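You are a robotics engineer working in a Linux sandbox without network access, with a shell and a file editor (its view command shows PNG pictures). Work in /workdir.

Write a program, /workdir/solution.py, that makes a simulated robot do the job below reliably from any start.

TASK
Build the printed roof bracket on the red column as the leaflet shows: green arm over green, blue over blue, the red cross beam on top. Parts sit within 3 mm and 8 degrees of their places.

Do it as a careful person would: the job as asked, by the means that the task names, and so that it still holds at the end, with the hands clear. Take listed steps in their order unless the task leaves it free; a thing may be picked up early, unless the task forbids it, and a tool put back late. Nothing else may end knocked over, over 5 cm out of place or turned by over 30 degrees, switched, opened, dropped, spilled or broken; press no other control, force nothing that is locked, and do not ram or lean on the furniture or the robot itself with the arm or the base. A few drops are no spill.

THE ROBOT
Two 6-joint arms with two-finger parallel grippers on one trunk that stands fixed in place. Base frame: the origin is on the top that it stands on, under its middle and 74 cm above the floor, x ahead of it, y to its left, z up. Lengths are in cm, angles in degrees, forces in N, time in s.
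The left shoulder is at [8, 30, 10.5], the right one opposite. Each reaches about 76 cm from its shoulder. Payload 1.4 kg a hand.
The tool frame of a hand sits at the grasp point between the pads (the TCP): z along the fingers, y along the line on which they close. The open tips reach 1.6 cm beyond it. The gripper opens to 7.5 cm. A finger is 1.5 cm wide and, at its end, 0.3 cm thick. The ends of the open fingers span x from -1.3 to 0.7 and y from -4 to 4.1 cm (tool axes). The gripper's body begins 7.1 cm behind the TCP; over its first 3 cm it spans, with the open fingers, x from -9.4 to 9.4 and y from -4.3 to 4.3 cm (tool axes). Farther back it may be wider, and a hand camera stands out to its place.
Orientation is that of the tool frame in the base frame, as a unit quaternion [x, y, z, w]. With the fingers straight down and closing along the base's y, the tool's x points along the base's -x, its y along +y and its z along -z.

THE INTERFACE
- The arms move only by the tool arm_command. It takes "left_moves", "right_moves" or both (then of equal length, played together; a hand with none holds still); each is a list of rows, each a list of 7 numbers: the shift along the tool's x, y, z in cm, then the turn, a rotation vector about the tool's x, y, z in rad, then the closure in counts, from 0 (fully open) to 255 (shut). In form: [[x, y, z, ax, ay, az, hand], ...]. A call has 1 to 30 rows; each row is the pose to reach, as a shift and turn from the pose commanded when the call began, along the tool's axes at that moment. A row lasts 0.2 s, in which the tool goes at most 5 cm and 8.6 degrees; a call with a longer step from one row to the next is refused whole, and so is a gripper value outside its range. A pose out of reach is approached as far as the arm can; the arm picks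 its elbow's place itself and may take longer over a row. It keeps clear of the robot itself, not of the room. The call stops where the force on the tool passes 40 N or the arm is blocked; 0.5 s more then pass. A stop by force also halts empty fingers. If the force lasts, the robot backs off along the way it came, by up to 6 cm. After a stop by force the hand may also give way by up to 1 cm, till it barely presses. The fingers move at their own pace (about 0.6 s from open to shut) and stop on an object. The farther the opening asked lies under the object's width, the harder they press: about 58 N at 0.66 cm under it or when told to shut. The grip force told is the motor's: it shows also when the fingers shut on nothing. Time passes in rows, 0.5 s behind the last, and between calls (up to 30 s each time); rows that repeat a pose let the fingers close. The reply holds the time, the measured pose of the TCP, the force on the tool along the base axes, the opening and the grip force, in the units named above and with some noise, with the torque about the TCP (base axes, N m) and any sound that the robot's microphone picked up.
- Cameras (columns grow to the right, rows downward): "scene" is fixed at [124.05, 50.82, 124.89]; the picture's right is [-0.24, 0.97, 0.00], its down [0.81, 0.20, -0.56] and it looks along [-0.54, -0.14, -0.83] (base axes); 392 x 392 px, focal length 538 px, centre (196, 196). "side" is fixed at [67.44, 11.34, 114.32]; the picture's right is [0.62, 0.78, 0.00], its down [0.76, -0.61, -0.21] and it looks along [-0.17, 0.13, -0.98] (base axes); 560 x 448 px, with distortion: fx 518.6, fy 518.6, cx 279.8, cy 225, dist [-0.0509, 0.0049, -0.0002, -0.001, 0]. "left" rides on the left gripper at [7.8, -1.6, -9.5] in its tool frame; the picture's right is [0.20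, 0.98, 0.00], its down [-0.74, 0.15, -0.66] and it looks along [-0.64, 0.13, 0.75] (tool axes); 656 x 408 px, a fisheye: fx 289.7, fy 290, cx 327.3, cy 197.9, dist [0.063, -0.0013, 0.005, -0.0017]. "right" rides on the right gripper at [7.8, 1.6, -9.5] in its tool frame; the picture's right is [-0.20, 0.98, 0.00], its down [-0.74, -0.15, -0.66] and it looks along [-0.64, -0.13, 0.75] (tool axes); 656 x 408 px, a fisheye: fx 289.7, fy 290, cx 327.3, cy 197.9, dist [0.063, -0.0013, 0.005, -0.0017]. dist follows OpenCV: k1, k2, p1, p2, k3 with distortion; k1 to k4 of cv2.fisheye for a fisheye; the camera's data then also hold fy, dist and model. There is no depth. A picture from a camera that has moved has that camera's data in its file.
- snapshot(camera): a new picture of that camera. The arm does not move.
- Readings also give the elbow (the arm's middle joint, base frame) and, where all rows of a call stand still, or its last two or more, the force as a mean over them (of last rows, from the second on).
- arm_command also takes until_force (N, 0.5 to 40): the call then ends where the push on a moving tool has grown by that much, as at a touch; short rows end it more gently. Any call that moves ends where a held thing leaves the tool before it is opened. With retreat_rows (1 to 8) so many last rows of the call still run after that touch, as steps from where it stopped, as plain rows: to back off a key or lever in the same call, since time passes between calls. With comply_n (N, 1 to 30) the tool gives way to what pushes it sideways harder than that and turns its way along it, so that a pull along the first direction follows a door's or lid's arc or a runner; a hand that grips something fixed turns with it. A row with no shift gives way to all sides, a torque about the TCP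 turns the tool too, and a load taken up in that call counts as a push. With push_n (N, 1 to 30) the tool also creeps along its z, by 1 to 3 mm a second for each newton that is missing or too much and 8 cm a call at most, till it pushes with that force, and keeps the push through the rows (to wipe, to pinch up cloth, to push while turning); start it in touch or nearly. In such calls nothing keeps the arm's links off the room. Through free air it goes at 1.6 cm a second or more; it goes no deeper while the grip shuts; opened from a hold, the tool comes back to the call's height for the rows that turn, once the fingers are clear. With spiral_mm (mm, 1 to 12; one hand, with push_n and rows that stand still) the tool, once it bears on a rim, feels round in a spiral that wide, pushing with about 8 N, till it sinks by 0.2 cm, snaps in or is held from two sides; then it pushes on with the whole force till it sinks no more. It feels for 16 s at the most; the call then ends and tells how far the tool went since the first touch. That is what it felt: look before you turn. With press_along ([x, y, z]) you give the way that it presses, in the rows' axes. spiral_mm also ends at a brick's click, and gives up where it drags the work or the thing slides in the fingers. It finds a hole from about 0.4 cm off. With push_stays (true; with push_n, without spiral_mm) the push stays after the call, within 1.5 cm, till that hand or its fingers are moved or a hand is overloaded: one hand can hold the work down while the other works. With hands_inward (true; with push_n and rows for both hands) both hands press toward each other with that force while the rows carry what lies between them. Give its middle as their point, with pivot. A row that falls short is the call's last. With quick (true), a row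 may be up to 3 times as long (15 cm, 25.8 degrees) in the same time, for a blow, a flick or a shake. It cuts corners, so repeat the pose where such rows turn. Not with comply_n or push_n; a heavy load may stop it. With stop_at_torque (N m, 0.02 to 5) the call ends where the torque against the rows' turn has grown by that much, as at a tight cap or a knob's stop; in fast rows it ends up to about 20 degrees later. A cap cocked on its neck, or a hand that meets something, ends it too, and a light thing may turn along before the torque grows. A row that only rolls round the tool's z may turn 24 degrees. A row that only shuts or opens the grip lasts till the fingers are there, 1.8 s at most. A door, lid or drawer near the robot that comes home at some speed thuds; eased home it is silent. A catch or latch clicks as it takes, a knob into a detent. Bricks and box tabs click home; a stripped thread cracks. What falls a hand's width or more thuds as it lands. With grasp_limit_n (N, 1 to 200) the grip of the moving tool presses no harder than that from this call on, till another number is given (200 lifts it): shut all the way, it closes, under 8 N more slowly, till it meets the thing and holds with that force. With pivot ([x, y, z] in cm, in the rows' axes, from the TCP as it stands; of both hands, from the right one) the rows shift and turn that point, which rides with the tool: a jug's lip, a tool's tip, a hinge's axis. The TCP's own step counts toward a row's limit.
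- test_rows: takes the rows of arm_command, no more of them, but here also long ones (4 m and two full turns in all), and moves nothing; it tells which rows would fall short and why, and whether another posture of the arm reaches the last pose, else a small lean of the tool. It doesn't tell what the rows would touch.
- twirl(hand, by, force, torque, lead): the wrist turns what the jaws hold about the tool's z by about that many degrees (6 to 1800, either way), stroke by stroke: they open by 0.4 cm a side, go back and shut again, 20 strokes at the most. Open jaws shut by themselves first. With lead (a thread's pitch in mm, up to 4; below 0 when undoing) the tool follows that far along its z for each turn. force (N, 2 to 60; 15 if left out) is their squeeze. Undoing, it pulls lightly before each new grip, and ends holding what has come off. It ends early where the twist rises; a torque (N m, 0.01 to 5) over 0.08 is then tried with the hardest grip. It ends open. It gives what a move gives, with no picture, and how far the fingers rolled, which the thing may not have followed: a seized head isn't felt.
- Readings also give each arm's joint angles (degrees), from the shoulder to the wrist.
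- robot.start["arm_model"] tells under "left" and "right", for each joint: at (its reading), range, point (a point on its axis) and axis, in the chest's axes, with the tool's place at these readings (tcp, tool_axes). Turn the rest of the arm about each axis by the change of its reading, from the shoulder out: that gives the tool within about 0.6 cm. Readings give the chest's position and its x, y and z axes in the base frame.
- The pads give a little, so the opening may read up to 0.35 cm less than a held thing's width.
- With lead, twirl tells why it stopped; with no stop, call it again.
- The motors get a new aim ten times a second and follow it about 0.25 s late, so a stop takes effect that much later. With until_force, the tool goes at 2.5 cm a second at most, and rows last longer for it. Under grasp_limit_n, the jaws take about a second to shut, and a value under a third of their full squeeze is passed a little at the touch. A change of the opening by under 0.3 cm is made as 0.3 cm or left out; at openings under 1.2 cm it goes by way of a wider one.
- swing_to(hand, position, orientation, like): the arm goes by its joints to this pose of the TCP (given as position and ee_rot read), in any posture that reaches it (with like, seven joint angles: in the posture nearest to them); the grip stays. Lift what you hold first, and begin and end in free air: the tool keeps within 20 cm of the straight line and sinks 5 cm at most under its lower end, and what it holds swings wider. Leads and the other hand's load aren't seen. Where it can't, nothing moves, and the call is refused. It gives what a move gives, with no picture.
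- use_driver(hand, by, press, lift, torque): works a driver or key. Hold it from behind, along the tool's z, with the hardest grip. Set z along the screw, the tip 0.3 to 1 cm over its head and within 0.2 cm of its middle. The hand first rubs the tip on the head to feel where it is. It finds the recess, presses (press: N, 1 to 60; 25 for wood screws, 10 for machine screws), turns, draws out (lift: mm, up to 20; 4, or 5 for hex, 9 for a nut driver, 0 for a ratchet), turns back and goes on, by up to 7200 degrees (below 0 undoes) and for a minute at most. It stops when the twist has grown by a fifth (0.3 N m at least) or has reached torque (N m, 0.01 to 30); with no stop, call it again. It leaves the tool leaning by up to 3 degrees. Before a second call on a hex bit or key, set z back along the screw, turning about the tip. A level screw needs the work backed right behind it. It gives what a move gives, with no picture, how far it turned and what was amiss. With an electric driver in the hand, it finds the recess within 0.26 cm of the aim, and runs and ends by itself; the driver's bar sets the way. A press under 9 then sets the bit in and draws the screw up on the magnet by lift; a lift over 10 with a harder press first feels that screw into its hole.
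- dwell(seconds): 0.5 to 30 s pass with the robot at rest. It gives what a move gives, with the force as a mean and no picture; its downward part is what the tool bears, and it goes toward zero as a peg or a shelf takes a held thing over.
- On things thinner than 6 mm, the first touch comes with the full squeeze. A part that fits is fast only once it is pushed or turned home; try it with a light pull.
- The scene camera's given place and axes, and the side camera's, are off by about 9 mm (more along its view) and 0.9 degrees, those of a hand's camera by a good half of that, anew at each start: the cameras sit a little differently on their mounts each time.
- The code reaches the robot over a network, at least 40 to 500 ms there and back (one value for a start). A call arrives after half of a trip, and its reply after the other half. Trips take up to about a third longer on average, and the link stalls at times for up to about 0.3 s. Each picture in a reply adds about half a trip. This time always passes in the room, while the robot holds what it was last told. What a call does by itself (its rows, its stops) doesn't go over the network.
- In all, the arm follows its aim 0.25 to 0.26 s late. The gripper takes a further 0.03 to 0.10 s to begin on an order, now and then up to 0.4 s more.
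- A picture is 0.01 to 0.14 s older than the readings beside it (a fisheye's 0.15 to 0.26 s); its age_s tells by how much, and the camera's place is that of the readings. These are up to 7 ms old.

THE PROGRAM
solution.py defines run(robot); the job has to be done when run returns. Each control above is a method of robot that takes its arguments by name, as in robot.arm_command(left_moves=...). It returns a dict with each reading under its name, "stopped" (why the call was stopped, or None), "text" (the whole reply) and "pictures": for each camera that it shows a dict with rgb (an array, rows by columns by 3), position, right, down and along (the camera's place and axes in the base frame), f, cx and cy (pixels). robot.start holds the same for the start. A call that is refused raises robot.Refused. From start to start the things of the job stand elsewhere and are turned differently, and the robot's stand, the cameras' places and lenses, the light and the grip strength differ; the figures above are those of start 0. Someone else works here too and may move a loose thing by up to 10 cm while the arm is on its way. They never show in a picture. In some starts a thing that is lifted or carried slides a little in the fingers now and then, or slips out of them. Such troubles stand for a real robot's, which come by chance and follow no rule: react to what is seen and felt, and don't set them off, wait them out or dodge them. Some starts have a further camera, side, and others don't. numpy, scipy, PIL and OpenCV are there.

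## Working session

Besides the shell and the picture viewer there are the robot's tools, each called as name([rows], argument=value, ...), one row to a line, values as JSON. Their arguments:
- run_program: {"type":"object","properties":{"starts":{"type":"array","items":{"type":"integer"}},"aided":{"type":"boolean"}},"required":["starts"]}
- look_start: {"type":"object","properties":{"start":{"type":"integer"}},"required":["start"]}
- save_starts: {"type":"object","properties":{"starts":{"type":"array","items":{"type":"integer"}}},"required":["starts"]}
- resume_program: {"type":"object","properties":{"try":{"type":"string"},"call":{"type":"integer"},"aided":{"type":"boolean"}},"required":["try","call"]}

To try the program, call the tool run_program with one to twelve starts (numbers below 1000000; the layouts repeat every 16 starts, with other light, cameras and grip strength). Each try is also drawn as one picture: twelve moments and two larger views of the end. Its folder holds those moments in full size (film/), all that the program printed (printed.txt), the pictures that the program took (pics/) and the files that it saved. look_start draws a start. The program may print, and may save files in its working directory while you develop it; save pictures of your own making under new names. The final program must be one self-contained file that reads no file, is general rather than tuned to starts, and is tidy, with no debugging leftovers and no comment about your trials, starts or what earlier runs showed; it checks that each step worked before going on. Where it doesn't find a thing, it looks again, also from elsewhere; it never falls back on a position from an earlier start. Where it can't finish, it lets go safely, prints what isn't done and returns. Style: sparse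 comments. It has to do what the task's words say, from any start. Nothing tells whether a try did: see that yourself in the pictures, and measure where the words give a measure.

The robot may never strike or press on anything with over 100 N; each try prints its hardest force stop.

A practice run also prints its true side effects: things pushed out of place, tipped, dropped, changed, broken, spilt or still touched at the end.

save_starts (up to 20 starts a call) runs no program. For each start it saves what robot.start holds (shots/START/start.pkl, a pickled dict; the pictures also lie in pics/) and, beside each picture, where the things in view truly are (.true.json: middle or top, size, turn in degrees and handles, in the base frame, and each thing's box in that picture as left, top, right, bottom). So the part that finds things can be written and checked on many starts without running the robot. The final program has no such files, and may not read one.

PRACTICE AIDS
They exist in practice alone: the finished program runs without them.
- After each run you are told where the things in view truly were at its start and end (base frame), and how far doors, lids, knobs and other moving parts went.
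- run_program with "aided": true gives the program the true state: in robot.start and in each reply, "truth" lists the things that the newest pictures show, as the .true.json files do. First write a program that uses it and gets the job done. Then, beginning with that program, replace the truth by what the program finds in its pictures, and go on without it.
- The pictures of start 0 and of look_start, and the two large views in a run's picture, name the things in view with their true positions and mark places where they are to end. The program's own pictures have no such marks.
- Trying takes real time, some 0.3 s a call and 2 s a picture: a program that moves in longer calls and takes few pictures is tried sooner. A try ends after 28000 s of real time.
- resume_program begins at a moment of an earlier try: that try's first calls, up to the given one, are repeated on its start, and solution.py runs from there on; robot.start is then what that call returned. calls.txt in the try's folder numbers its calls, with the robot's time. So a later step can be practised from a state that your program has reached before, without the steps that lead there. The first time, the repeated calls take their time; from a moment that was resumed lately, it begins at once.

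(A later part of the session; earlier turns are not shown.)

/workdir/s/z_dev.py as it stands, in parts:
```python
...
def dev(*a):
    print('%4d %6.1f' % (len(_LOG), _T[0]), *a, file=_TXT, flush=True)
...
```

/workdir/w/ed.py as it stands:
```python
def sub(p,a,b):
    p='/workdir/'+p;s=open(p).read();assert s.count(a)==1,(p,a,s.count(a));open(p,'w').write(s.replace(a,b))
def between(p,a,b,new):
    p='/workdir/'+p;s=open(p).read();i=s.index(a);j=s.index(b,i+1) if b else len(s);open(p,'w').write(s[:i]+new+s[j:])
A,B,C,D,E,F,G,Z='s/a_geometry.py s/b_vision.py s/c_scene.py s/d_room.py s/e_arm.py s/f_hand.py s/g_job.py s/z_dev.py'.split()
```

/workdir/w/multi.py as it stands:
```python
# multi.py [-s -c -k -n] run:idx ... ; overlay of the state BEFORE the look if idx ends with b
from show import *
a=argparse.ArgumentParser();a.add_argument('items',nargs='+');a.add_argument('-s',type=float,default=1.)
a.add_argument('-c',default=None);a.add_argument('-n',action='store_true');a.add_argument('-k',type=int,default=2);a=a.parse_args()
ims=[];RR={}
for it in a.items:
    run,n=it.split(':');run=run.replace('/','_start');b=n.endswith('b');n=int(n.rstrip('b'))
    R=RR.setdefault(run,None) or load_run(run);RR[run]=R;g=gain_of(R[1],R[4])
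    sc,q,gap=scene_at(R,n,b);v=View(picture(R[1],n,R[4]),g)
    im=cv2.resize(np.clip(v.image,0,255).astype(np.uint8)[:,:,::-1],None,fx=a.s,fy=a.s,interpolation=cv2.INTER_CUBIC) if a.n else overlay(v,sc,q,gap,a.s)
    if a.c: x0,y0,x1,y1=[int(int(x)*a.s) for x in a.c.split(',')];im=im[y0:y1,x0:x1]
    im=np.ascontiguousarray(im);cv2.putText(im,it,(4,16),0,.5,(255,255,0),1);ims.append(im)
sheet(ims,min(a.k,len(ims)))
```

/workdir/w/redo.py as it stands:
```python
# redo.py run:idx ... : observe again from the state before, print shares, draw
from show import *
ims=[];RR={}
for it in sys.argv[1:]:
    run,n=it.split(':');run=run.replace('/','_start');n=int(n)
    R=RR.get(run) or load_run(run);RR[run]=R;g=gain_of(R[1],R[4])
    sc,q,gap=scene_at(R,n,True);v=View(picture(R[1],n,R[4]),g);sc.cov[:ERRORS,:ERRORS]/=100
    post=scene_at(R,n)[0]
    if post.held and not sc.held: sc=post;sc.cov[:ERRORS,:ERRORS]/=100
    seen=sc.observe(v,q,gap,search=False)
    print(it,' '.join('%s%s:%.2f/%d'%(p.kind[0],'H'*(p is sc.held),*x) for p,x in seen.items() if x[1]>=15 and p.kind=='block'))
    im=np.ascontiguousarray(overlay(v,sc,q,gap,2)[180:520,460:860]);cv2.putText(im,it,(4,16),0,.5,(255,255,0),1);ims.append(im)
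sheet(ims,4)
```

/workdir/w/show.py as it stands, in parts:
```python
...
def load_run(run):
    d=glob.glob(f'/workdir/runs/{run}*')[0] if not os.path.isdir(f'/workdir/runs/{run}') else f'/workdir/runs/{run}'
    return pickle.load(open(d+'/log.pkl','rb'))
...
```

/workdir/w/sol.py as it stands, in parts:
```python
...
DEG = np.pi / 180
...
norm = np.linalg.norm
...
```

run_program(starts=[0,2,4,6,1,3,5,7,8,9], aided=true)

```text
start 0: the program ran to its end; ended at 740 s after 395 calls; force stops 0; side effects: dg block7 is still touched; picture: runs/014_start0/film.png
truly, at the start (base frame, cm): column base middle [45.7, 35.3, 4.1], turned 47.0 degrees; cap block middle [27.4, -5.2, 1.5], turned -67.0 degrees; short green arm middle [42.2, 10.0, 1.6], turned 160.0 degrees; short blue arm middle [55.7, 22.5, 1.6], turned 134.0 degrees; bearing block middle [22.0, 7.1, 1.1], turned -74.0 degrees; bearing block middle [34.0, 7.7, 1.1], turned -26.0 degrees; bearing block middle [47.1, 21.4, 1.1], turned -22.0 degrees; bearing block middle [30.7, 33.3, 1.1], turned -31.0 degrees; long green arm middle [19.4, 22.6, 1.6], turned 25.0 degrees; long blue arm middle [32.1, 19.0, 1.6], turned 59.0 degrees; bearing block middle [57.2, 27.9, 1.1], turned -170.0 degrees; bearing block middle [33.8, 44.2, 1.1], turned 157.0 degrees; bearing block middle [74.4, 36.8, 1.1], turned 119.0 degrees; bearing block middle [71.3, 32.4, 1.1], turned 58.0 degrees; cross beam middle [61.1, 51.3, 1.0], turned 85.0 degrees; leaflet middle [27.0, 60.3, 13.3], turned 46.0 degrees
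truly, at the end (base frame, cm): column base middle [45.7, 35.3, 4.1], turned 47.0 degrees; cap block middle [45.7, 35.3, 8.7], turned 137.0 degrees; short green arm middle [45.7, 35.4, 10.6], turned 47.0 degrees; short blue arm middle [45.7, 35.4, 10.6], turned 137.0 degrees; bearing block middle [22.0, 7.1, 1.1], turned -74.0 degrees; bearing block middle [34.0, 7.7, 1.1], turned -26.0 degrees; bearing block middle [42.2, 38.7, 12.5], turned -42.0 degrees; bearing block middle [29.5, 35.7, 1.1], turned -14.0 degrees; long green arm middle [19.4, 22.6, 1.6], turned 25.0 degrees; long blue arm middle [32.1, 19.0, 1.6], turned 59.0 degrees; bearing block middle [49.0, 38.9, 12.5], turned -133.0 degrees; bearing block middle [13.4, 9.9, 1.1], turned 132.0 degrees; bearing block middle [53.0, 58.3, 1.1], turned -87.0 degrees; bearing block middle [49.1, 32.3, 19.1], turned -43.0 degrees; cross beam middle [61.1, 51.3, 1.0], turned 85.0 degrees; leaflet middle [27.0, 60.3, 13.3], turned 46.0 degrees
the short green arm cannot be put there as it is held
no place to set the block down
no place to set the block down
no place to set the block down
no place to set the block down
no place to set the block down
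no place to set the block down
no place to set the block down
no place to set the block down
no place to set the block down
no place to set the block down
no place to set the block down
no place to set the block down
no place to set the block down
no place to set the block down
no place to set the block down
no place to set the block down
no place to set the block down
no place to set the block down
no place to set the block down
no place to set the block down
no place to set the block down
no place to set the block down
no place to set the block down
no place to set the block down
no place to set the block down
uring handling of the above exception, another exception occurred:

Traceback (most recent call last):
  File "solution.py", line 2018, in run
    _run(_Rec(robot))
    ~~~~^^^^^^^^^^^^^
  File "solution.py", line 1948, in run
    Builder(robot).build()
    ~~~~~~~~~~~~~~~~~~~~^^
  File "solution.py", line 1943, in build
    raise Stuck(str(error))
<run_path>.Stuck: no place to set the block down

calls 395 looks 78 sim 740 cpu 70 real 764

start 2: the program ran to its end; ended at 2401 s after 1249 calls; force stops 0; side effects: none; picture: runs/014_start2/film.png
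truly, at the start (base frame, cm): column base middle [45.7, 33.9, 4.1], turned 45.0 degrees; cap block middle [17.4, 6.4, 1.5], turned 159.0 degrees; short green arm middle [35.1, 19.3, 1.6], turned 27.0 degrees; short blue arm middle [44.9, 12.8, 1.6], turned 22.0 degrees; bearing block middle [29.0, 6.8, 1.1], turned -37.0 degrees; bearing block middle [52.8, 22.3, 1.1], turned 56.0 degrees; bearing block middle [34.2, 3.3, 1.1], turned -78.0 degrees; bearing block middle [20.7, -2.8, 1.1], turned -121.0 degrees; long green arm middle [25.7, 29.1, 1.6], turned -128.0 degrees; long blue arm middle [29.7, 22.6, 1.6], turned 45.0 degrees; bearing block middle [65.2, 27.3, 1.1], turned -15.0 degrees; bearing block middle [80.3, 44.2, 1.1], turned -65.0 degrees; bearing block middle [73.2, 38.7, 1.1], turned 30.0 degrees; bearing block middle [74.6, 56.1, 1.1], turned 130.0 degrees; cross beam middle [59.9, 52.3, 1.0], turned 93.0 degrees; leaflet middle [28.1, 61.1, 13.3], turned 51.0 degrees
truly, at the end (base frame, cm): column base middle [45.7, 33.8, 4.1], turned 45.0 degrees; cap block middle [45.7, 33.8, 8.7], turned 135.0 degrees; short green arm middle [45.8, 33.8, 10.6], turned 45.0 degrees; short blue arm middle [45.8, 33.8, 10.6], turned -45.0 degrees; bearing block middle [49.2, 30.4, 12.4], turned -45.0 degrees; bearing block middle [49.2, 37.2, 12.4], turned 45.0 degrees; bearing block middle [42.4, 30.4, 12.5], turned 45.0 degrees; bearing block middle [42.4, 37.2, 12.5], turned 135.0 degrees; long green arm middle [45.9, 33.8, 14.1], turned -135.0 degrees; long blue arm middle [45.9, 33.8, 14.1], turned -45.0 degrees; bearing block middle [52.1, 27.6, 16.0], turned -45.0 degrees; bearing block middle [39.7, 27.6, 16.0], turned -135.0 degrees; bearing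 block middle [39.7, 40.0, 16.0], turned -45.0 degrees; bearing block middle [52.1, 40.0, 16.0], turned -135.0 degrees; cross beam middle [45.9, 33.8, 17.2], turned 135.0 degrees; leaflet middle [23.9, 64.9, 13.3], turned 46.0 degrees
the cap cannot be put there as it is held
the block does not show where it was
the block does not show where it was
the block does not show where it was
the block does not show where it was
the block does not show where it was
the block does not show where it was
the block does not show where it was
the block does not show where it was
the block does not show where it was
the block does not show where it was
the block does not show where it was
the short blue arm cannot be put there as it is held
the short blue arm cannot be put there as it is held
the long blue arm cannot be put there as it is held
the long blue arm cannot be put there as it is held
the long blue arm does not go in
the long blue arm does not go in
the long blue arm does not go in
the long blue arm does not go in
the long blue arm does not go in
the long blue arm does not go in
the long blue arm does not go in
no free way
calls 1249 looks 242 sim 2400 cpu 306 real 2746

start 4: the program ran to its end; ended at 1326 s after 691 calls; force stops 0; side effects: none; picture: runs/014_start4/film.png
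truly, at the start (base frame, cm): column base middle [45.1, 35.8, 4.1], turned 43.0 degrees; cap block middle [25.7, 10.1, 1.5], turned 120.0 degrees; short green arm middle [56.0, 19.0, 1.6], turned -100.0 degrees; short blue arm middle [41.7, 18.6, 1.6], turned 15.0 degrees; bearing block middle [30.3, 3.8, 1.1], turned -95.0 degrees; bearing block middle [27.3, -5.3, 1.1], turned 106.0 degrees; bearing block middle [38.3, 27.2, 1.1], turned -38.0 degrees; bearing block middle [47.1, 10.9, 1.1], turned -141.0 degrees; long green arm middle [26.3, 35.8, 1.6], turned 53.0 degrees; long blue arm middle [25.7, 20.3, 1.6], turned 40.0 degrees; bearing block middle [75.3, 41.8, 1.1], turned -130.0 degrees; bearing block middle [56.1, 29.7, 1.1], turned -28.0 degrees; bearing block middle [68.3, 30.8, 1.1], turned -147.0 degrees; bearing block middle [75.3, 52.5, 1.1], turned 164.0 degrees; cross beam middle [60.7, 53.3, 1.0], turned 94.0 degrees; leaflet middle [27.7, 62.0, 13.3], turned 50.0 degrees
truly, at the end (base frame, cm): column base middle [45.1, 35.8, 4.1], turned 43.0 degrees; cap block middle [45.1, 35.8, 8.7], turned 134.0 degrees; short green arm middle [45.2, 35.8, 10.6], turned -137.0 degrees; short blue arm middle [45.2, 35.8, 10.6], turned 134.0 degrees; bearing block middle [41.9, 39.3, 12.5], turned 133.0 degrees; bearing block middle [51.6, 41.7, 16.0], turned 43.0 degrees; bearing block middle [48.7, 39.1, 12.5], turned 43.0 degrees; bearing block middle [39.2, 42.1, 16.0], turned 133.0 degrees; long green arm middle [45.2, 35.7, 14.1], turned 43.0 degrees; long blue arm middle [45.2, 35.7, 14.1], turned -47.0 degrees; bearing block middle [38.8, 29.7, 16.0], turned -137.0 degrees; bearing block middle [41.7, 32.5, 12.5], turned -137.0 degrees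; bearing block middle [51.2, 29.3, 16.0], turned 133.0 degrees; bearing block middle [48.4, 32.3, 12.4], turned -47.0 degrees; cross beam middle [45.2, 35.6, 17.2], turned 133.0 degrees; leaflet middle [27.7, 62.0, 13.3], turned 50.0 degrees
the cap cannot be put there as it is held
the short green arm does not go in
the block does not go in
calls 691 looks 129 sim 1326 cpu 84 real 1407

start 6: the program ran to its end; ended at 828 s after 498 calls; force stops 0; side effects: none; picture: runs/014_start6/film.png
truly, at the start (base frame, cm): column base middle [44.9, 39.4, 4.1], turned 23.0 degrees; cap block middle [18.8, -0.9, 1.5], turned 164.0 degrees; short green arm middle [33.1, 17.9, 1.6], turned 36.0 degrees; short blue arm middle [34.0, 10.4, 1.6], turned -142.0 degrees; bearing block middle [43.9, 12.4, 1.1], turned 46.0 degrees; bearing block middle [62.3, 22.1, 1.1], turned 17.0 degrees; bearing block middle [51.0, 19.9, 1.1], turned -152.0 degrees; bearing block middle [33.6, 31.6, 1.1], turned 60.0 degrees; long green arm middle [16.4, 24.0, 1.6], turned -145.0 degrees; long blue arm middle [26.8, 19.2, 1.6], turned 40.0 degrees; bearing block middle [63.4, 31.6, 1.1], turned 39.0 degrees; bearing block middle [64.0, 41.0, 1.1], turned 103.0 degrees; bearing block middle [70.9, 34.2, 1.1], turned 105.0 degrees; bearing block middle [54.5, 29.1, 1.1], turned 177.0 degrees; cross beam middle [71.9, 61.2, 1.0], turned 27.0 degrees; leaflet middle [26.5, 60.6, 13.3], turned 51.0 degrees
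truly, at the end (base frame, cm): column base middle [44.9, 39.4, 4.1], turned 23.0 degrees; cap block middle [44.9, 39.3, 8.7], turned -66.0 degrees; short green arm middle [44.9, 39.3, 10.6], turned 24.0 degrees; short blue arm middle [44.9, 39.3, 10.6], turned -66.0 degrees; bearing block middle [43.0, 43.7, 12.5], turned 114.0 degrees; bearing block middle [62.3, 22.1, 1.1], turned 17.0 degrees; bearing block middle [51.0, 19.9, 1.1], turned -152.0 degrees; bearing block middle [49.3, 41.3, 12.5], turned 24.0 degrees; long green arm middle [45.0, 39.4, 14.2], turned -156.0 degrees; long blue arm middle [44.9, 39.4, 14.2], turned -66.0 degrees; bearing block middle [51.2, 59.7, 1.1], turned 21.0 degrees; bearing block middle [46.9, 35.0, 12.5], turned -66.0 degrees; bearing block middle [60.9, 35.4, 1.1], turned 53.0 degrees; bearing block middle [40.6, 37.4, 12.5], turned -156.0 degrees; cross beam middle [62.1, 54.6, 1.0], turned 7.0 degrees; leaflet middle [26.5, 60.6, 13.3], turned 51.0 degrees
the block does not show where it was
the block lies otherwise than thought
the short green arm cannot be put there as it is held
ec(robot))
    ~~~~^^^^^^^^^^^^^
  File "solution.py", line 1948, in run
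    Builder(robot).build()
    ~~~~~~~~~~~~~~~~~~~~^^
  File "solution.py", line 1931, in build
    if self.advance():
       ~~~~~~~~~~~~^^
  File "solution.py", line 1913, in advance
    raise Stuck(f'the {part.kind} sits badly and cannot be taken off')
<run_path>.Stuck: the long blue arm sits badly and cannot be taken off

calls 498 looks 106 sim 828 cpu 83 real 912

start 1: the program ran to its end; ended at 1964 s after 921 calls; force stops 0; side effects: none; picture: runs/014_start1/film.png
truly, at the start (base frame, cm): column base middle [44.8, 28.0, 4.1], turned 48.0 degrees; cap block middle [21.2, -3.0, 1.5], turned 172.0 degrees; short green arm middle [36.7, 10.6, 1.6], turned -144.0 degrees; short blue arm middle [44.3, 5.4, 1.6], turned 24.0 degrees; bearing block middle [31.5, 0.6, 1.1], turned -105.0 degrees; bearing block middle [58.6, 10.9, 1.1], turned 137.0 degrees; bearing block middle [50.8, 2.0, 1.1], turned -176.0 degrees; bearing block middle [37.6, 41.2, 1.1], turned -94.0 degrees; long green arm middle [26.9, 14.7, 1.6], turned -132.0 degrees; long blue arm middle [25.9, 27.7, 1.6], turned 46.0 degrees; bearing block middle [57.5, 19.7, 1.1], turned 138.0 degrees; bearing block middle [63.6, 21.2, 1.1], turned -38.0 degrees; bearing block middle [50.3, 13.2, 1.1], turned 141.0 degrees; bearing block middle [75.0, 29.9, 1.1], turned -57.0 degrees; cross beam middle [61.5, 46.6, 1.0], turned 95.0 degrees; leaflet middle [27.1, 54.7, 13.3], turned 41.0 degrees
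truly, at the end (base frame, cm): column base middle [44.8, 28.0, 4.1], turned 48.0 degrees; cap block middle [44.9, 28.0, 8.7], turned 48.0 degrees; short green arm middle [44.9, 28.0, 10.6], turned -132.0 degrees; short blue arm middle [44.9, 28.0, 10.6], turned 139.0 degrees; bearing block middle [41.7, 24.4, 12.5], turned 48.0 degrees; bearing block middle [41.3, 31.1, 12.5], turned -41.0 degrees; bearing block middle [50.7, 34.7, 16.0], turned -131.0 degrees; bearing block middle [48.0, 31.6, 12.5], turned -131.0 degrees; long green arm middle [44.9, 28.1, 14.1], turned -131.0 degrees; long blue arm middle [44.9, 28.0, 14.1], turned -41.0 degrees; bearing block middle [48.5, 24.8, 12.5], turned -41.0 degrees; bearing block middle [38.3, 33.8, 16.0], turned -41.0 degrees; bearing block middle [51.5, 22.2, 16.0], turned 139.0 degrees; bearing block middle [39.1, 21.5, 16.0], turned 49.0 degrees; cross beam middle [44.9, 28.1, 17.2], turned 49.0 degrees; leaflet middle [27.1, 54.7, 13.3], turned 41.0 degrees
stopped in row 21 (left hand): the held thing left the tool; the commanded pose is now the measured one
the block slipped out of the fingers
stopped in row 1 (left hand): the held thing left the tool; the commanded pose is now the measured one
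the cap slipped out of the fingers
the short blue arm cannot be put there as it is held
the short blue arm cannot be put there as it is held
the short blue arm cannot be put there as it is held
the short blue arm cannot be put there as it is held
the short blue arm cannot be put there as it is held
the short blue arm cannot be put there as it is held
the short blue arm cannot be put there as it is held
the short blue arm cannot be put there as it is held
stopped in row 7 (left hand): the held thing left the tool; the commanded pose is now the measured one
the short blue arm slipped out of the fingers
the short blue arm cannot be put there as it is held
stopped in row 8 (left hand): the held thing left the tool; the commanded pose is now the measured one
the short blue arm slipped out of the fingers
the long blue arm cannot be put there as it is held
the long blue arm cannot be put there as it is held
the cross beam does not go in
calls 921 looks 189 sim 1964 cpu 194 real 2061

start 3: the program ran to its end; ended at 785 s after 354 calls; force stops 0; side effects: none; picture: runs/014_start3/film.png
truly, at the start (base frame, cm): column base middle [32.6, -34.5, 4.1], turned -47.0 degrees; cap block middle [-0.1, -12.4, 1.5], turned 157.0 degrees; short green arm middle [23.7, -0.2, 1.6], turned -146.0 degrees; short blue arm middle [18.1, -19.3, 1.6], turned -47.0 degrees; bearing block middle [24.1, -9.7, 1.1], turned -109.0 degrees; bearing block middle [18.6, -29.7, 1.1], turned -48.0 degrees; bearing block middle [21.1, -40.2, 1.1], turned 172.0 degrees; bearing block middle [24.9, -52.0, 1.1], turned -94.0 degrees; long green arm middle [36.1, -18.8, 1.6], turned -40.0 degrees; long blue arm middle [22.5, -17.3, 1.6], turned -44.0 degrees; bearing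 block middle [15.5, -35.1, 1.1], turned -132.0 degrees; bearing block middle [56.2, -70.0, 1.1], turned -151.0 degrees; bearing block middle [38.9, -60.8, 1.1], turned 108.0 degrees; bearing block middle [31.7, -55.2, 1.1], turned 79.0 degrees; cross beam middle [52.6, -47.3, 1.0], turned 9.0 degrees; leaflet middle [56.5, -10.9, 13.3], turned -43.0 degrees
truly, at the end (base frame, cm): column base middle [32.6, -34.5, 4.1], turned -47.0 degrees; cap block middle [32.7, -34.5, 8.7], turned 133.0 degrees; short green arm middle [32.7, -34.5, 10.6], turned -137.0 degrees; short blue arm middle [17.7, -16.7, 0.9], turned 41.0 degrees; bearing block middle [24.9, 2.2, 1.1], turned -122.0 degrees; bearing block middle [13.3, -25.2, 1.1], turned -50.0 degrees; bearing block middle [47.5, -61.7, 1.1], turned -98.0 degrees; bearing block middle [24.9, -52.0, 1.1], turned -94.0 degrees; long green arm middle [36.1, -18.8, 1.6], turned -40.0 degrees; long blue arm middle [16.1, -0.1, 1.6], turned 53.0 degrees; bearing block middle [16.3, 10.1, 1.1], turned 168.0 degrees; bearing block middle [43.4, -55.4, 1.1], turned -110.0 degrees; bearing block middle [38.9, -60.8, 1.1], turned 108.0 degrees; bearing block middle [31.7, -55.2, 1.1], turned 79.0 degrees; cross beam middle [52.6, -47.3, 1.0], turned 9.0 degrees; leaflet middle [56.2, -11.3, 13.3], turned -41.0 degrees
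the block does not show where it was
right hand out of reach, approached as far as the arm can
right hand out of reach, approached as far as the arm can
the short green arm cannot be put there as it is held
the short blue arm cannot be put there as it is held
the short blue arm cannot be put there as it is held
stopped in row 6 (right hand): the held thing left the tool; the commanded pose is now the measured one
the short blue arm slipped out of the fingers
no way to bring a short blue arm to its place
no way to bring a short blue arm to its place
no way to bring a short blue arm to its place
no way to bring a short blue arm to its place
no way to bring a short blue arm to its place
no way to bring a short blue arm to its place
no way to bring a short blue arm to its place
no way to bring a short blue arm to its place
no way to bring a short blue arm to its place
no way to bring a short blue arm to its place
no way to bring a short blue arm to its place
no way to bring a short blue arm to its place
no way to bring a short blue arm to its place
no way to bring a short blue arm to its place
no way to bring a short blue arm to its place
no way to bring a short blue arm to its place
no way to bring a short blue arm to its place
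no way to bring a short blue arm to its place
no way to bring a short blue arm to its place
no way to bring a short blue arm to its place
no way to bring a short blue arm to its place
no way to bring a short blue arm to its place
of the above exception, another exception occurred:

Traceback (most recent call last):
  File "solution.py", line 2018, in run
    _run(_Rec(robot))
    ~~~~^^^^^^^^^^^^^
  File "solution.py", line 1948, in run
    Builder(robot).build()
    ~~~~~~~~~~~~~~~~~~~~^^
  File "solution.py", line 1943, in build
    raise Stuck(str(error))
<run_path>.Stuck: no way to bring a short blue arm to its place

calls 354 looks 83 sim 785 cpu 235 real 954

start 5: the program ran to its end; ended at 1562 s after 632 calls; force stops 0; side effects: none; picture: runs/014_start5/film.png
truly, at the start (base frame, cm): column base middle [45.6, 34.1, 4.1], turned 46.0 degrees; cap block middle [26.8, 6.7, 1.5], turned 153.0 degrees; short green arm middle [21.0, 29.0, 1.6], turned -145.0 degrees; short blue arm middle [19.9, -2.7, 1.6], turned 20.0 degrees; bearing block middle [46.0, 14.6, 1.1], turned 81.0 degrees; bearing block middle [34.7, 38.4, 1.1], turned 43.0 degrees; bearing block middle [41.1, 20.2, 1.1], turned 59.0 degrees; bearing block middle [53.0, 22.3, 1.1], turned -65.0 degrees; long green arm middle [25.5, 26.0, 1.6], turned 48.0 degrees; long blue arm middle [27.4, 21.0, 1.6], turned 43.0 degrees; bearing block middle [43.1, 9.2, 1.1], turned 163.0 degrees; bearing block middle [80.6, 43.2, 1.1], turned 7.0 degrees; bearing block middle [76.0, 36.1, 1.1], turned -161.0 degrees; bearing block middle [72.4, 29.8, 1.1], turned 81.0 degrees; cross beam middle [59.4, 51.6, 1.0], turned 90.0 degrees; leaflet middle [27.5, 56.7, 13.3],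 turned 45.0 degrees
truly, at the end (base frame, cm): column base middle [45.1, 33.9, 4.1], turned 46.0 degrees; cap block middle [26.8, 6.7, 1.5], turned 153.0 degrees; short green arm middle [21.0, 29.0, 1.6], turned -145.0 degrees; short blue arm middle [19.9, -2.7, 1.6], turned 20.0 degrees; bearing block middle [46.0, 14.6, 1.1], turned 81.0 degrees; bearing block middle [33.5, 14.6, 1.1], turned -60.0 degrees; bearing block middle [41.1, 20.2, 1.1], turned 59.0 degrees; bearing block middle [13.8, 9.3, 1.1], turned -41.0 degrees; long green arm middle [25.5, 26.0, 1.6], turned 48.0 degrees; long blue arm middle [27.4, 21.0, 1.6], turned 43.0 degrees; bearing block middle [43.1, 9.2, 1.1], turned 163.0 degrees; bearing block middle [66.0, 38.4, 1.4], turned -15.0 degrees; bearing block middle [17.5, -13.7, 1.1], turned 48.0 degrees; bearing block middle [36.2, 6.5, 1.1], turned 112.0 degrees; cross beam middle [59.4, 51.6, 1.0], turned 90.0 degrees
the block lies otherwise than thought
the block does not show where it was
the block does not show where it was
the block does not show where it was
the block does not show where it was
the block does not show where it was
the block lies otherwise than thought
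the block does not show where it was
the block lies otherwise than thought
the block does not show where it was
the block does not show where it was
the block does not show where it was
cannot find the block
no free way
the block lies otherwise than thought
the block does not show where it was
the block lies otherwise than thought
the block does not show where it was
the block does not show where it was
the block lies otherwise than thought
the block does not show where it was
the block does not show where it was
out of reach
the block does not show where it was
the block does not show where it was
handling of the above exception, another exception occurred:

Traceback (most recent call last):
  File "solution.py", line 2018, in run
    _run(_Rec(robot))
    ~~~~^^^^^^^^^^^^^
  File "solution.py", line 1948, in run
    Builder(robot).build()
    ~~~~~~~~~~~~~~~~~~~~^^
  File "solution.py", line 1943, in build
    raise Stuck(str(error))
<run_path>.Stuck: the block does not show where it was

calls 632 looks 231 sim 1561 cpu 261 real 1474

start 7: the program ran to its end; ended at 909 s after 390 calls; force stops 0; side effects: none; picture: runs/014_start7/film.png
truly, at the start (base frame, cm): column base middle [48.7, 39.4, 4.1], turned 46.0 degrees; cap block middle [27.4, -3.7, 1.5], turned 159.0 degrees; short green arm middle [46.1, 5.8, 1.6], turned 31.0 degrees; short blue arm middle [38.9, 10.9, 1.6], turned 76.0 degrees; bearing block middle [54.7, 19.6, 1.1], turned -46.0 degrees; bearing block middle [28.1, 14.8, 1.1], turned 60.0 degrees; bearing block middle [33.4, 38.1, 1.1], turned -135.0 degrees; bearing block middle [32.2, 18.8, 1.1], turned -54.0 degrees; long green arm middle [25.8, 26.5, 1.6], turned 45.0 degrees; long blue arm middle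 [28.4, 23.4, 1.6], turned 43.0 degrees; bearing block middle [61.4, 21.7, 1.1], turned -55.0 degrees; bearing block middle [49.8, 17.7, 1.1], turned 44.0 degrees; bearing block middle [61.5, 30.9, 1.1], turned -153.0 degrees; bearing block middle [74.9, 36.1, 1.1], turned -6.0 degrees; cross beam middle [65.8, 56.3, 1.0], turned 21.0 degrees; leaflet middle [31.1, 62.5, 13.3], turned 45.0 degrees
truly, at the end (base frame, cm): column base middle [48.7, 39.4, 4.1], turned 46.0 degrees; cap block middle [48.6, 39.4, 8.7], turned -44.0 degrees; short green arm middle [48.8, 39.5, 10.6], turned 46.0 degrees; short blue arm middle [38.0, 8.8, 1.6], turned 56.0 degrees; bearing block middle [54.7, 19.6, 1.1], turned -46.0 degrees; bearing block middle [28.1, 14.8, 1.1], turned 60.0 degrees; bearing block middle [33.4, 38.1, 1.1], turned -135.0 degrees; bearing block middle [32.2, 18.8, 1.1], turned -54.0 degrees; long green arm middle [25.8, 26.5, 1.6], turned 45.0 degrees; long blue arm middle [28.4, 23.4, 1.6], turned 43.0 degrees; bearing block middle [22.8, 7.0, 1.1], turned 2.0 degrees; bearing block middle [49.8, 17.7, 1.1], turned 44.0 degrees; bearing block middle [43.4, 22.9, 1.1], turned 163.0 degrees; bearing block middle [48.0, 28.2, 1.4], turned -131.0 degrees; cross beam middle [59.7, 53.9, 1.0], turned -14.0 degrees; leaflet middle [31.1, 62.5, 13.3], turned 45.0 degrees
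the short blue arm cannot be put there as it is held
the block does not show where it was
the block does not show where it was
the block does not show where it was
the block does not show where it was
the block does not show where it was
the block lies otherwise than thought
the block does not show where it was
the block does not show where it was
the block does not show where it was
the block does not show where it was
the block does not show where it was
the block does not show where it was
the block does not show where it was
the block does not show where it was
the block does not show where it was
the block does not show where it was
the block lies otherwise than thought
the block lies otherwise than thought
the block does not show where it was
the block does not show where it was
the block does not show where it was
the block does not show where it was
the block does not show where it was
the block does not show where it was
handling of the above exception, another exception occurred:

Traceback (most recent call last):
  File "solution.py", line 2018, in run
    _run(_Rec(robot))
    ~~~~^^^^^^^^^^^^^
  File "solution.py", line 1948, in run
    Builder(robot).build()
    ~~~~~~~~~~~~~~~~~~~~^^
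  File "solution.py", line 1943, in build
    raise Stuck(str(error))
<run_path>.Stuck: the block does not show where it was

calls 390 looks 98 sim 909 cpu 209 real 980

start 8: the program ran to its end; ended at 1207 s after 683 calls; force stops 0; side effects: none; picture: runs/014_start8/film.png
truly, at the start (base frame, cm): column base middle [45.3, 28.1, 4.1], turned 40.0 degrees; cap block middle [17.8, 0.7, 1.5], turned -75.0 degrees; short green arm middle [29.8, -8.1, 1.6], turned 120.0 degrees; short blue arm middle [40.5, 6.4, 1.6], turned 47.0 degrees; bearing block middle [30.8, 25.0, 1.1], turned 73.0 degrees; bearing block middle [34.4, -2.4, 1.1], turned 96.0 degrees; bearing block middle [44.8, 2.0, 1.1], turned 88.0 degrees; bearing block middle [34.7, 7.4, 1.1], turned -115.0 degrees; long green arm middle [16.4, 17.8, 1.6], turned 69.0 degrees; long blue arm middle [31.7, 14.2, 1.6], turned 45.0 degrees; bearing block middle [49.6, 13.2, 1.1], turned -144.0 degrees; bearing block middle [74.3, 36.3, 1.1], turned 124.0 degrees; bearing block middle [55.0, 11.2, 1.1], turned 31.0 degrees; bearing block middle [64.5, 23.8, 1.1], turned 97.0 degrees; cross beam middle [61.9, 49.9, 1.0], turned 48.0 degrees; leaflet middle [28.2, 52.8, 13.3], turned 47.0 degrees
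truly, at the end (base frame, cm): column base middle [45.3, 28.1, 4.1], turned 40.0 degrees; cap block middle [45.3, 28.1, 8.7], turned 131.0 degrees; short green arm middle [45.4, 28.1, 10.6], turned -139.0 degrees; short blue arm middle [45.4, 28.1, 10.6], turned -49.0 degrees; bearing block middle [49.0, 31.3, 12.5], turned -139.0 degrees; bearing block middle [48.5, 24.5, 12.5], turned 131.0 degrees; bearing block middle [41.7, 25.0, 12.5], turned -139.0 degrees; bearing block middle [42.2, 31.7, 12.5], turned 131.0 degrees; long green arm middle [45.4, 28.2, 14.1], turned -139.0 degrees; long blue arm middle [45.4, 28.2, 14.1], turned -49.0 degrees; bearing block middle [39.6, 34.9, 16.0], turned 131.0 degrees; bearing block middle [52.1, 33.9, 16.0], turned 41.0 degrees; bearing block middle [51.1, 21.5, 16.0], turned -49.0 degrees; bearing block middle [38.8, 22.4, 16.0], turned 41.0 degrees; cross beam middle [45.4, 28.2, 17.2], turned 41.0 degrees; leaflet middle [28.2, 52.8, 13.3], turned 47.0 degrees
the short green arm cannot be put there as it is held
the short blue arm cannot be put there as it is held
the short blue arm cannot be put there as it is held
the block lies otherwise than thought
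no free way
calls 683 looks 127 sim 1207 cpu 118 real 1370

start 9: the program ran to its end; ended at 1249 s after 642 calls; force stops 0; side effects: none; picture: runs/014_start9/film.png
truly, at the start (base frame, cm): column base middle [48.1, 30.7, 4.1], turned 40.0 degrees; cap block middle [15.2, 6.0, 1.5], turned 108.0 degrees; short green arm middle [28.8, 31.0, 1.6], turned -130.0 degrees; short blue arm middle [16.2, 22.0, 1.6], turned -147.0 degrees; bearing block middle [50.5, 5.6, 1.1], turned -130.0 degrees; bearing block middle [26.7, -3.6, 1.1], turned -51.0 degrees; bearing block middle [43.9, -1.5, 1.1], turned -61.0 degrees; bearing block middle [37.4, -3.1, 1.1], turned -180.0 degrees; long green arm middle [25.8, 19.4, 1.6], turned 45.0 degrees; long blue arm middle [32.1, 9.8, 1.6], turned -171.0 degrees; bearing block middle [55.2, 19.6, 1.1], turned 9.0 degrees; bearing block middle [43.0, 15.8, 1.1], turned -132.0 degrees; bearing block middle [69.9, 25.9, 1.1], turned -162.0 degrees; bearing block middle [81.0, 38.5, 1.1], turned -174.0 degrees; cross beam middle [63.4, 50.3, 1.0], turned -28.0 degrees; leaflet middle [28.6, 54.3, 13.3], turned 50.0 degrees
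truly, at the end (base frame, cm): column base middle [47.7, 30.6, 4.1], turned 40.0 degrees; cap block middle [47.7, 30.6, 8.7], turned -139.0 degrees; short green arm middle [47.7, 30.6, 10.6], turned -139.0 degrees; short blue arm middle [47.8, 30.6, 10.6], turned -49.0 degrees; bearing block middle [53.6, 23.9, 16.0], turned -49.0 degrees; bearing block middle [44.1, 27.4, 12.5], turned 41.0 degrees; bearing block middle [54.5, 36.3, 16.0], turned -140.0 degrees; bearing block middle [51.4, 33.7, 12.5], turned -139.0 degrees; long green arm middle [47.8, 30.6, 14.2], turned 41.0 degrees; long blue arm middle [47.9, 30.6, 14.2], turned 131.0 degrees; bearing block middle [44.6, 34.2, 12.5], turned 131.0 degrees; bearing block middle [42.1, 37.2, 16.1], turned 131.0 degrees; bearing block middle [51.0, 26.9, 12.5], turned 131.0 degrees; bearing block middle [60.5, 40.0, 1.5], turned 147.0 degrees; cross beam middle [30.0, 23.2, 1.0], turned -15.0 degrees; leaflet middle [28.6, 54.3, 13.3], turned 50.0 degrees
the block does not show where it was
the block does not show where it was
the block does not show where it was
the block lies otherwise than thought
the block does not show where it was
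the block lies otherwise than thought
the short green arm cannot be put there as it is held
no free way
no free way
no free way
no free way
no free way
no free way
no free way
no free way
no free way
no free way
no free way
no free way
no free way
no way to bring a block to its place
no way to bring a block to its place
no way to bring a block to its place
no way to bring a block to its place
no way to bring a block to its place
no way to bring a block to its place
no way to bring a block to its place
no way to bring a block to its place
no way to bring a block to its place
no way to bring a block to its place
no way to bring a block to its place
no way to bring a block to its place
no way to bring a block to its place
no way to bring a block to its place
no way to bring a block to its place
no way to bring a block to its place
no way to bring a block to its place
no way to bring a block to its place
no way to bring a block to its place
no way to bring a block to its place
no way to bring a block to its place
no way to bring a block to its place
no way to bring a block to its place
no way to bring a block to its place
no way to bring a block to its place
handling of the above exception, another exception occurred:

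Traceback (most recent call last):
  File "solution.py", line 2018, in run
    _run(_Rec(robot))
    ~~~~^^^^^^^^^^^^^
  File "solution.py", line 1948, in run
    Builder(robot).build()
    ~~~~~~~~~~~~~~~~~~~~^^
  File "solution.py", line 1943, in build
    raise Stuck(str(error))
<run_path>.Stuck: no way to bring a block to its place

calls 642 looks 130 sim 1248 cpu 449 real 1665
```

```bash
cd /workdir
cat > w/ev.sh <<'E'
# ev.sh run/start [from to] : main events
f=/workdir/runs/${1/\//_start}/dev.txt
grep -v "glide\|travel\|home\|gap\|tipped 0\|  look n=[0-9]* [^h]\|look n=[0-9]* $" $f | awk -v a=${2:-0} -v b=${3:-99999} '$1>=a && $1<=b && $1+0==$1' | sed 's/  */ /g' | cut -c1-${4:-130} | awk '{k=$0;sub(/^ ?[0-9]+ [0-9.]+/,"",k)} k!=p{print} {p=k}'
E
for s in 0 1 2 3 4 6 7 8 9; do grep -B2 "cannot be put" runs/014_start$s/dev.txt | grep -v "^--\|travel\|glide\|SETBACK" | sed 's/  */ /g' | cut -c1-120 | head -3 | sed "s/^/$s:/"; done
```

```text
0: 197 403.4 look n=15 held 1.00/13 [0.1 0.8 -0.8 0.7 0.2 0.2]
1: 263 582.0 look n=15 held 1.00/7 [-1.2 -0.0 -1.4 0.0 1.1 -0.0] B:0.62/32 B:0.48/23
1: 286 636.1 look n=15 held 1.00/8 [-2.1 0.0 -2.4 -0.0 1.9 0.0] B:0.56/16 B:0.57/23
1: 311 690.5 look n=15 held 1.00/11 [-1.0 0.1 -1.0 -0.2 0.9 0.2] B:0.67/15 B:0.68/25 B:0.59/22
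2: 193 402.7 look n=15 held 1.00/12 [0.0 0.1 -0.1 0.2 -0.1 -0.1]
2: 647 1361.6 look n=15 held 1.00/14 [-0.5 0.0 -0.4 -0.2 0.4 0.2] B:0.53/30 B:0.58/24
2: 671 1401.0 look n=15 held 0.92/13 [-1.2 0.0 -1.2 -0.2 1.1 0.2] B:0.53/30 B:0.46/24 B:0.65/20
3: 161 358.6 look n=15 held 1.00/12 [-1.0 0.1 -1.1 -0.3 0.9 0.4]
3: 207 450.6 look n=15 held 0.89/9 [-0.4 0.1 -0.5 -0.1 0.4 0.1]
3: 231 498.5 look n=15 held 1.00/10 [0.5 -0.8 0.1 -0.4 -0.4 -0.4]
4: 218 460.5 look n=15 held 0.93/14 [0.2 0.0 -0.5 0.1 0.1 -0.1]
6: 223 398.2 look n=15 held 1.00/14 [-0.9 0.3 -1.4 -0.0 0.9 0.3] B:0.62/32 B:0.62/29 B:0.69/36
7: 243 468.0 look n=15 held 1.00/10 [-0.6 0.0 -0.6 -0.0 0.5 -0.0] B:0.54/35 B:0.65/31
8: 209 415.0 look n=15 held 1.00/14 [-0.5 0.3 -0.7 0.4 0.6 -0.0]
8: 264 504.2 look n=15 held 1.00/14 [-1.2 -0.7 -0.6 -0.1 0.9 -0.5] B:0.62/24 B:0.45/22 B:0.55/31
8: 287 544.6 look n=15 held 1.00/10 [0.5 0.5 0.4 0.1 -0.4 0.4] B:0.60/25 B:0.50/22 B:0.55/31
9: 283 573.4 look n=15 held 1.00/12 [-1.2 -0.1 -0.7 -0.1 1.4 0.1]
```

```bash
cd /workdir/w && bash ev.sh 014/0 170 235; bash ev.sh 014/0 370 400; python multi.py -s 1 -c 100,0,560,330 -k 3 014/0:197 014/1:263 014/2:193
```

```text
 171 360.2 look n=15 held 0.99/135 [0.1 0.2 -1.1 0.1 0.2 -0.2]
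 178 370.3 PLACED 0 cap [-0.9 0.7 0.2 -0.0 -0.2 -0.1] goal [0.0 0.0 0.0 -0.0 -0.0 0.0] (0.9846153846153847, 130)
 178 370.3 PICK short green arm [41.17 10.21 0.02] grasp [ 5.49 -0. 2.49] lean 7 [-30. 23. 98. 48. -1. 12.]
 191 393.8 PUT [44.61 35.64 9.07]
 193 397.2 look n=15 held 1.00/15 [0.2 0.7 -0.4 0.7 0.1 0.1]
 197 403.4 look n=15 held 1.00/13 [0.1 0.8 -0.8 0.7 0.2 0.2]
 197 403.4 SETBACK the short green arm cannot be put there as it is held
 198 406.3 PUT [25.28 -2.58 0. ]
 201 415.0 look n=15 held 1.00/13 [0.2 0.9 -0.8 0.6 0.1 0.4]
 208 426.7 PICK short green arm [25.23 -2.57 -0. ] grasp [-5.49 0. 2.49] lean 7 [-64. 25. 94. 57. 4. 93.]
 218 449.5 PUT [44.58 35.61 9.07]
 220 453.9 look n=15 held 1.00/15 [0.4 0.7 0.2 0.5 -0.3 0.3]
 224 460.1 look n=15 held 1.00/17 [0.6 0.9 -0.3 0.7 -0.3 0.3]
 374 703.1 PUT [28.48 35.91 0. ]
 376 705.6 look n=15 held 0.94/51 [0.3 0.3 -0.3 0.2 -0.1 0.4] B:0.61/31
 383 717.4 PICK block [48.11 32.47 11.49] grasp [-0.64 0. 1.64] lean 23 [ 6. 27. 68. 66. -19. -46.]
 395 739.5 SETBACK no place to set the block down
 395 739.5 Traceback (most recent call last):
 395 739.5 END 0 cap [-0.8 3.5 -0.3 -0.4 -0.6 -0.2]
 395 739.5 END 1 short green arm [-0.6 4.4 0.1 0.1 -0.3 -0.4]
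 395 739.5 END 2 short blue arm [3.9 0.5 -0.2 -0.8 0.2 -0.6]
 395 739.5 END 3 block [-0.6 3.9 0.3 -0.3 -0.1 -0.5]
 395 739.5 END 4 block [4.2 0.1 -0.2 -0.7 0.1 0.4]
```

View /workdir/w/a.png

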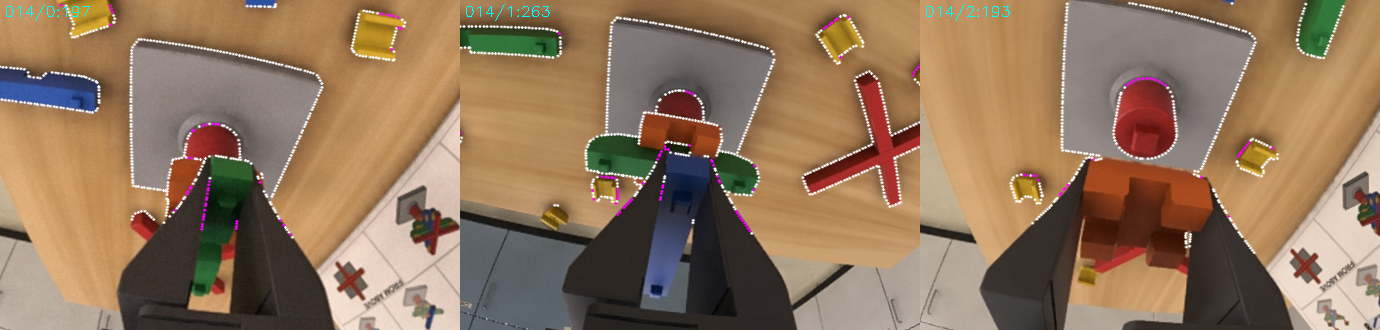

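```bash
cd /workdir/w && bash ev.sh 014/0 225 372 150 | grep -v "PUT\|held"; python - <<'E'
from show import *
R=load_run('014_start0');last=None
for n,q,gap,err,parts in R[2]:
    B=[p[1] for p in parts if p[0]=='base'];C=[p[1] for p in parts if p[2]==0]
    if B and C:
        v=np.r_[B[0][:3,3],C[0][:3,3]-B[0][:3,3]]
        if last is None or norm(v-last)>.08: print(n,v,np.round(B[0][2,:2]/DEG,2));last=v
E
bash ev.sh 014/6 455 500 170 | grep -v "PUT\|held"
```

```text
 238 479.0 PLACED 1 short green arm [-1.2 0.9 0.2 0.5 -0.5 0.3] goal [-1.4 0.1 0.2 -0.0 -0.0 -0.0] (0.9767441860465116, 86)
 238 479.0 PICK short blue arm [54.74 22.82 0.01] grasp [-4.36 0. 2.34] lean 23 [-10. 57. 42. 59. -15. -32.]
 269 526.0 tipped -0.02
 273 532.4 PLACED 2 short blue arm [0.6 -0.0 0.3 -0.6 -0.3 -0.0] goal [0.4 0.4 0.3 -0.0 -0.0 0.0] (1.0, 60)
 273 532.4 PICK block [20.38 15.86 0.01] grasp [ 0.64 -0. 2.14] lean 22 [-49. -21. 145. 38. 14. 50.]
 300 576.5 tipped -0.01
 304 582.9 PLACED 3 block [-0.4 0.7 0.7 0.3 -0.5 -0.1] goal [-0.5 0.7 0.7 -0.0 -0.0 0.0] (0.9642857142857143, 56)
 304 582.9 PICK block [11.3 -8.64 -0.01] grasp [-0.64 0. 2.14] lean 22 [-78. 28. 90. 59. -26. -93.]
 332 633.6 PLACED 6 block [-0.7 0.0 0.5 0.5 -0.0 -0.4] goal [-0.9 -0.0 0.5 -0.0 -0.0 -0.0] (1.0, 64)
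 332 633.6 PICK block [46.04 21.65 0.01] grasp [ 0.57 -0. 1.97] lean 15 [-12. 28. 92. 42. -5. -8.]
 364 683.4 PLACED 4 block [1.0 -0.6 -0.2 -0.6 0.1 0.4] goal [0.8 -0.4 -0.2 0.0 -0.0 -0.1] (1.0, 58)
 364 683.4 PICK block [29.53 33.59 -0.01] grasp [ 0.57 -0. 1.97] lean 15 [ 8. -6. 134. 37. -11. -37.]
178 [44.68 35.65  0.06 -0.12 -0.04  7.28] [-0.09 -0.01]
273 [44.66 35.65  0.06 -0.06 -0.01  7.22] [-0.14 -0.05]
351 [44.63 35.67  0.06 -0.03  0.03  7.17] [-0.2  -0.03]
371 [44.99 35.55  0.07 -0.38  0.16  7.18] [-0.16 -0.  ]
383 [44.91 35.55  0.08 -0.3   0.16  7.17] [-0.16  0.07]
 458 761.8 PLACED 7 long green arm [-1.1 -1.6 -0.9 0.8 -1.2 0.5] goal [-1.4 -1.5 -1.0 -0.0 0.0 0.4] (0.989247311827957, 93)
 458 761.8 PICK long blue arm [26.45 19.18 0. ] grasp [8.26 0. 1.86] lean 38 [-24. -5. 137. 28. 31. 55.]
 487 803.2 tipped -0.05
 491 808.1 PLACED 8 long blue arm [-3.1 -2.1 -2.6 -6.2 -0.9 1.0] goal [-1.7 1.0 -0.8 -0.0 -0.0 0.5] (0.8387096774193549, 93)
 498 828.3 AUDIT 8[-0.2 -2.9 -1.5 -10.7 -0.7 0.9]
 498 828.3 Traceback (most recent call last):
 498 828.3 END 0 cap [-1.5 -0.6 -0.6 0.3 -0.9 0.9]
 498 828.3 END 1 short green arm [-1.1 -1.2 -0.6 0.4 -1.0 0.7]
 498 828.3 END 2 short blue arm [-1.3 1.2 -0.8 -1.3 -0.4 0.9]
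 498 828.3 END 3 block [-0.9 -0.4 0.3 0.3 -0.8 0.9]
 498 828.3 END 4 block [-1.0 1.9 -0.2 -1.6 -0.2 0.8]
 498 828.3 END 5 block [1.7 1.7 -1.2 -0.3 1.0 0.8]
 498 828.3 END 6 block [1.7 -0.7 -1.0 1.3 0.7 0.8]
 498 828.3 END 7 long green arm [-1.3 -0.9 -0.3 0.4 -0.9 0.7]
 498 828.3 END 8 long blue arm [-0.2 -2.9 -1.5 -10.7 -0.7 0.9]
```

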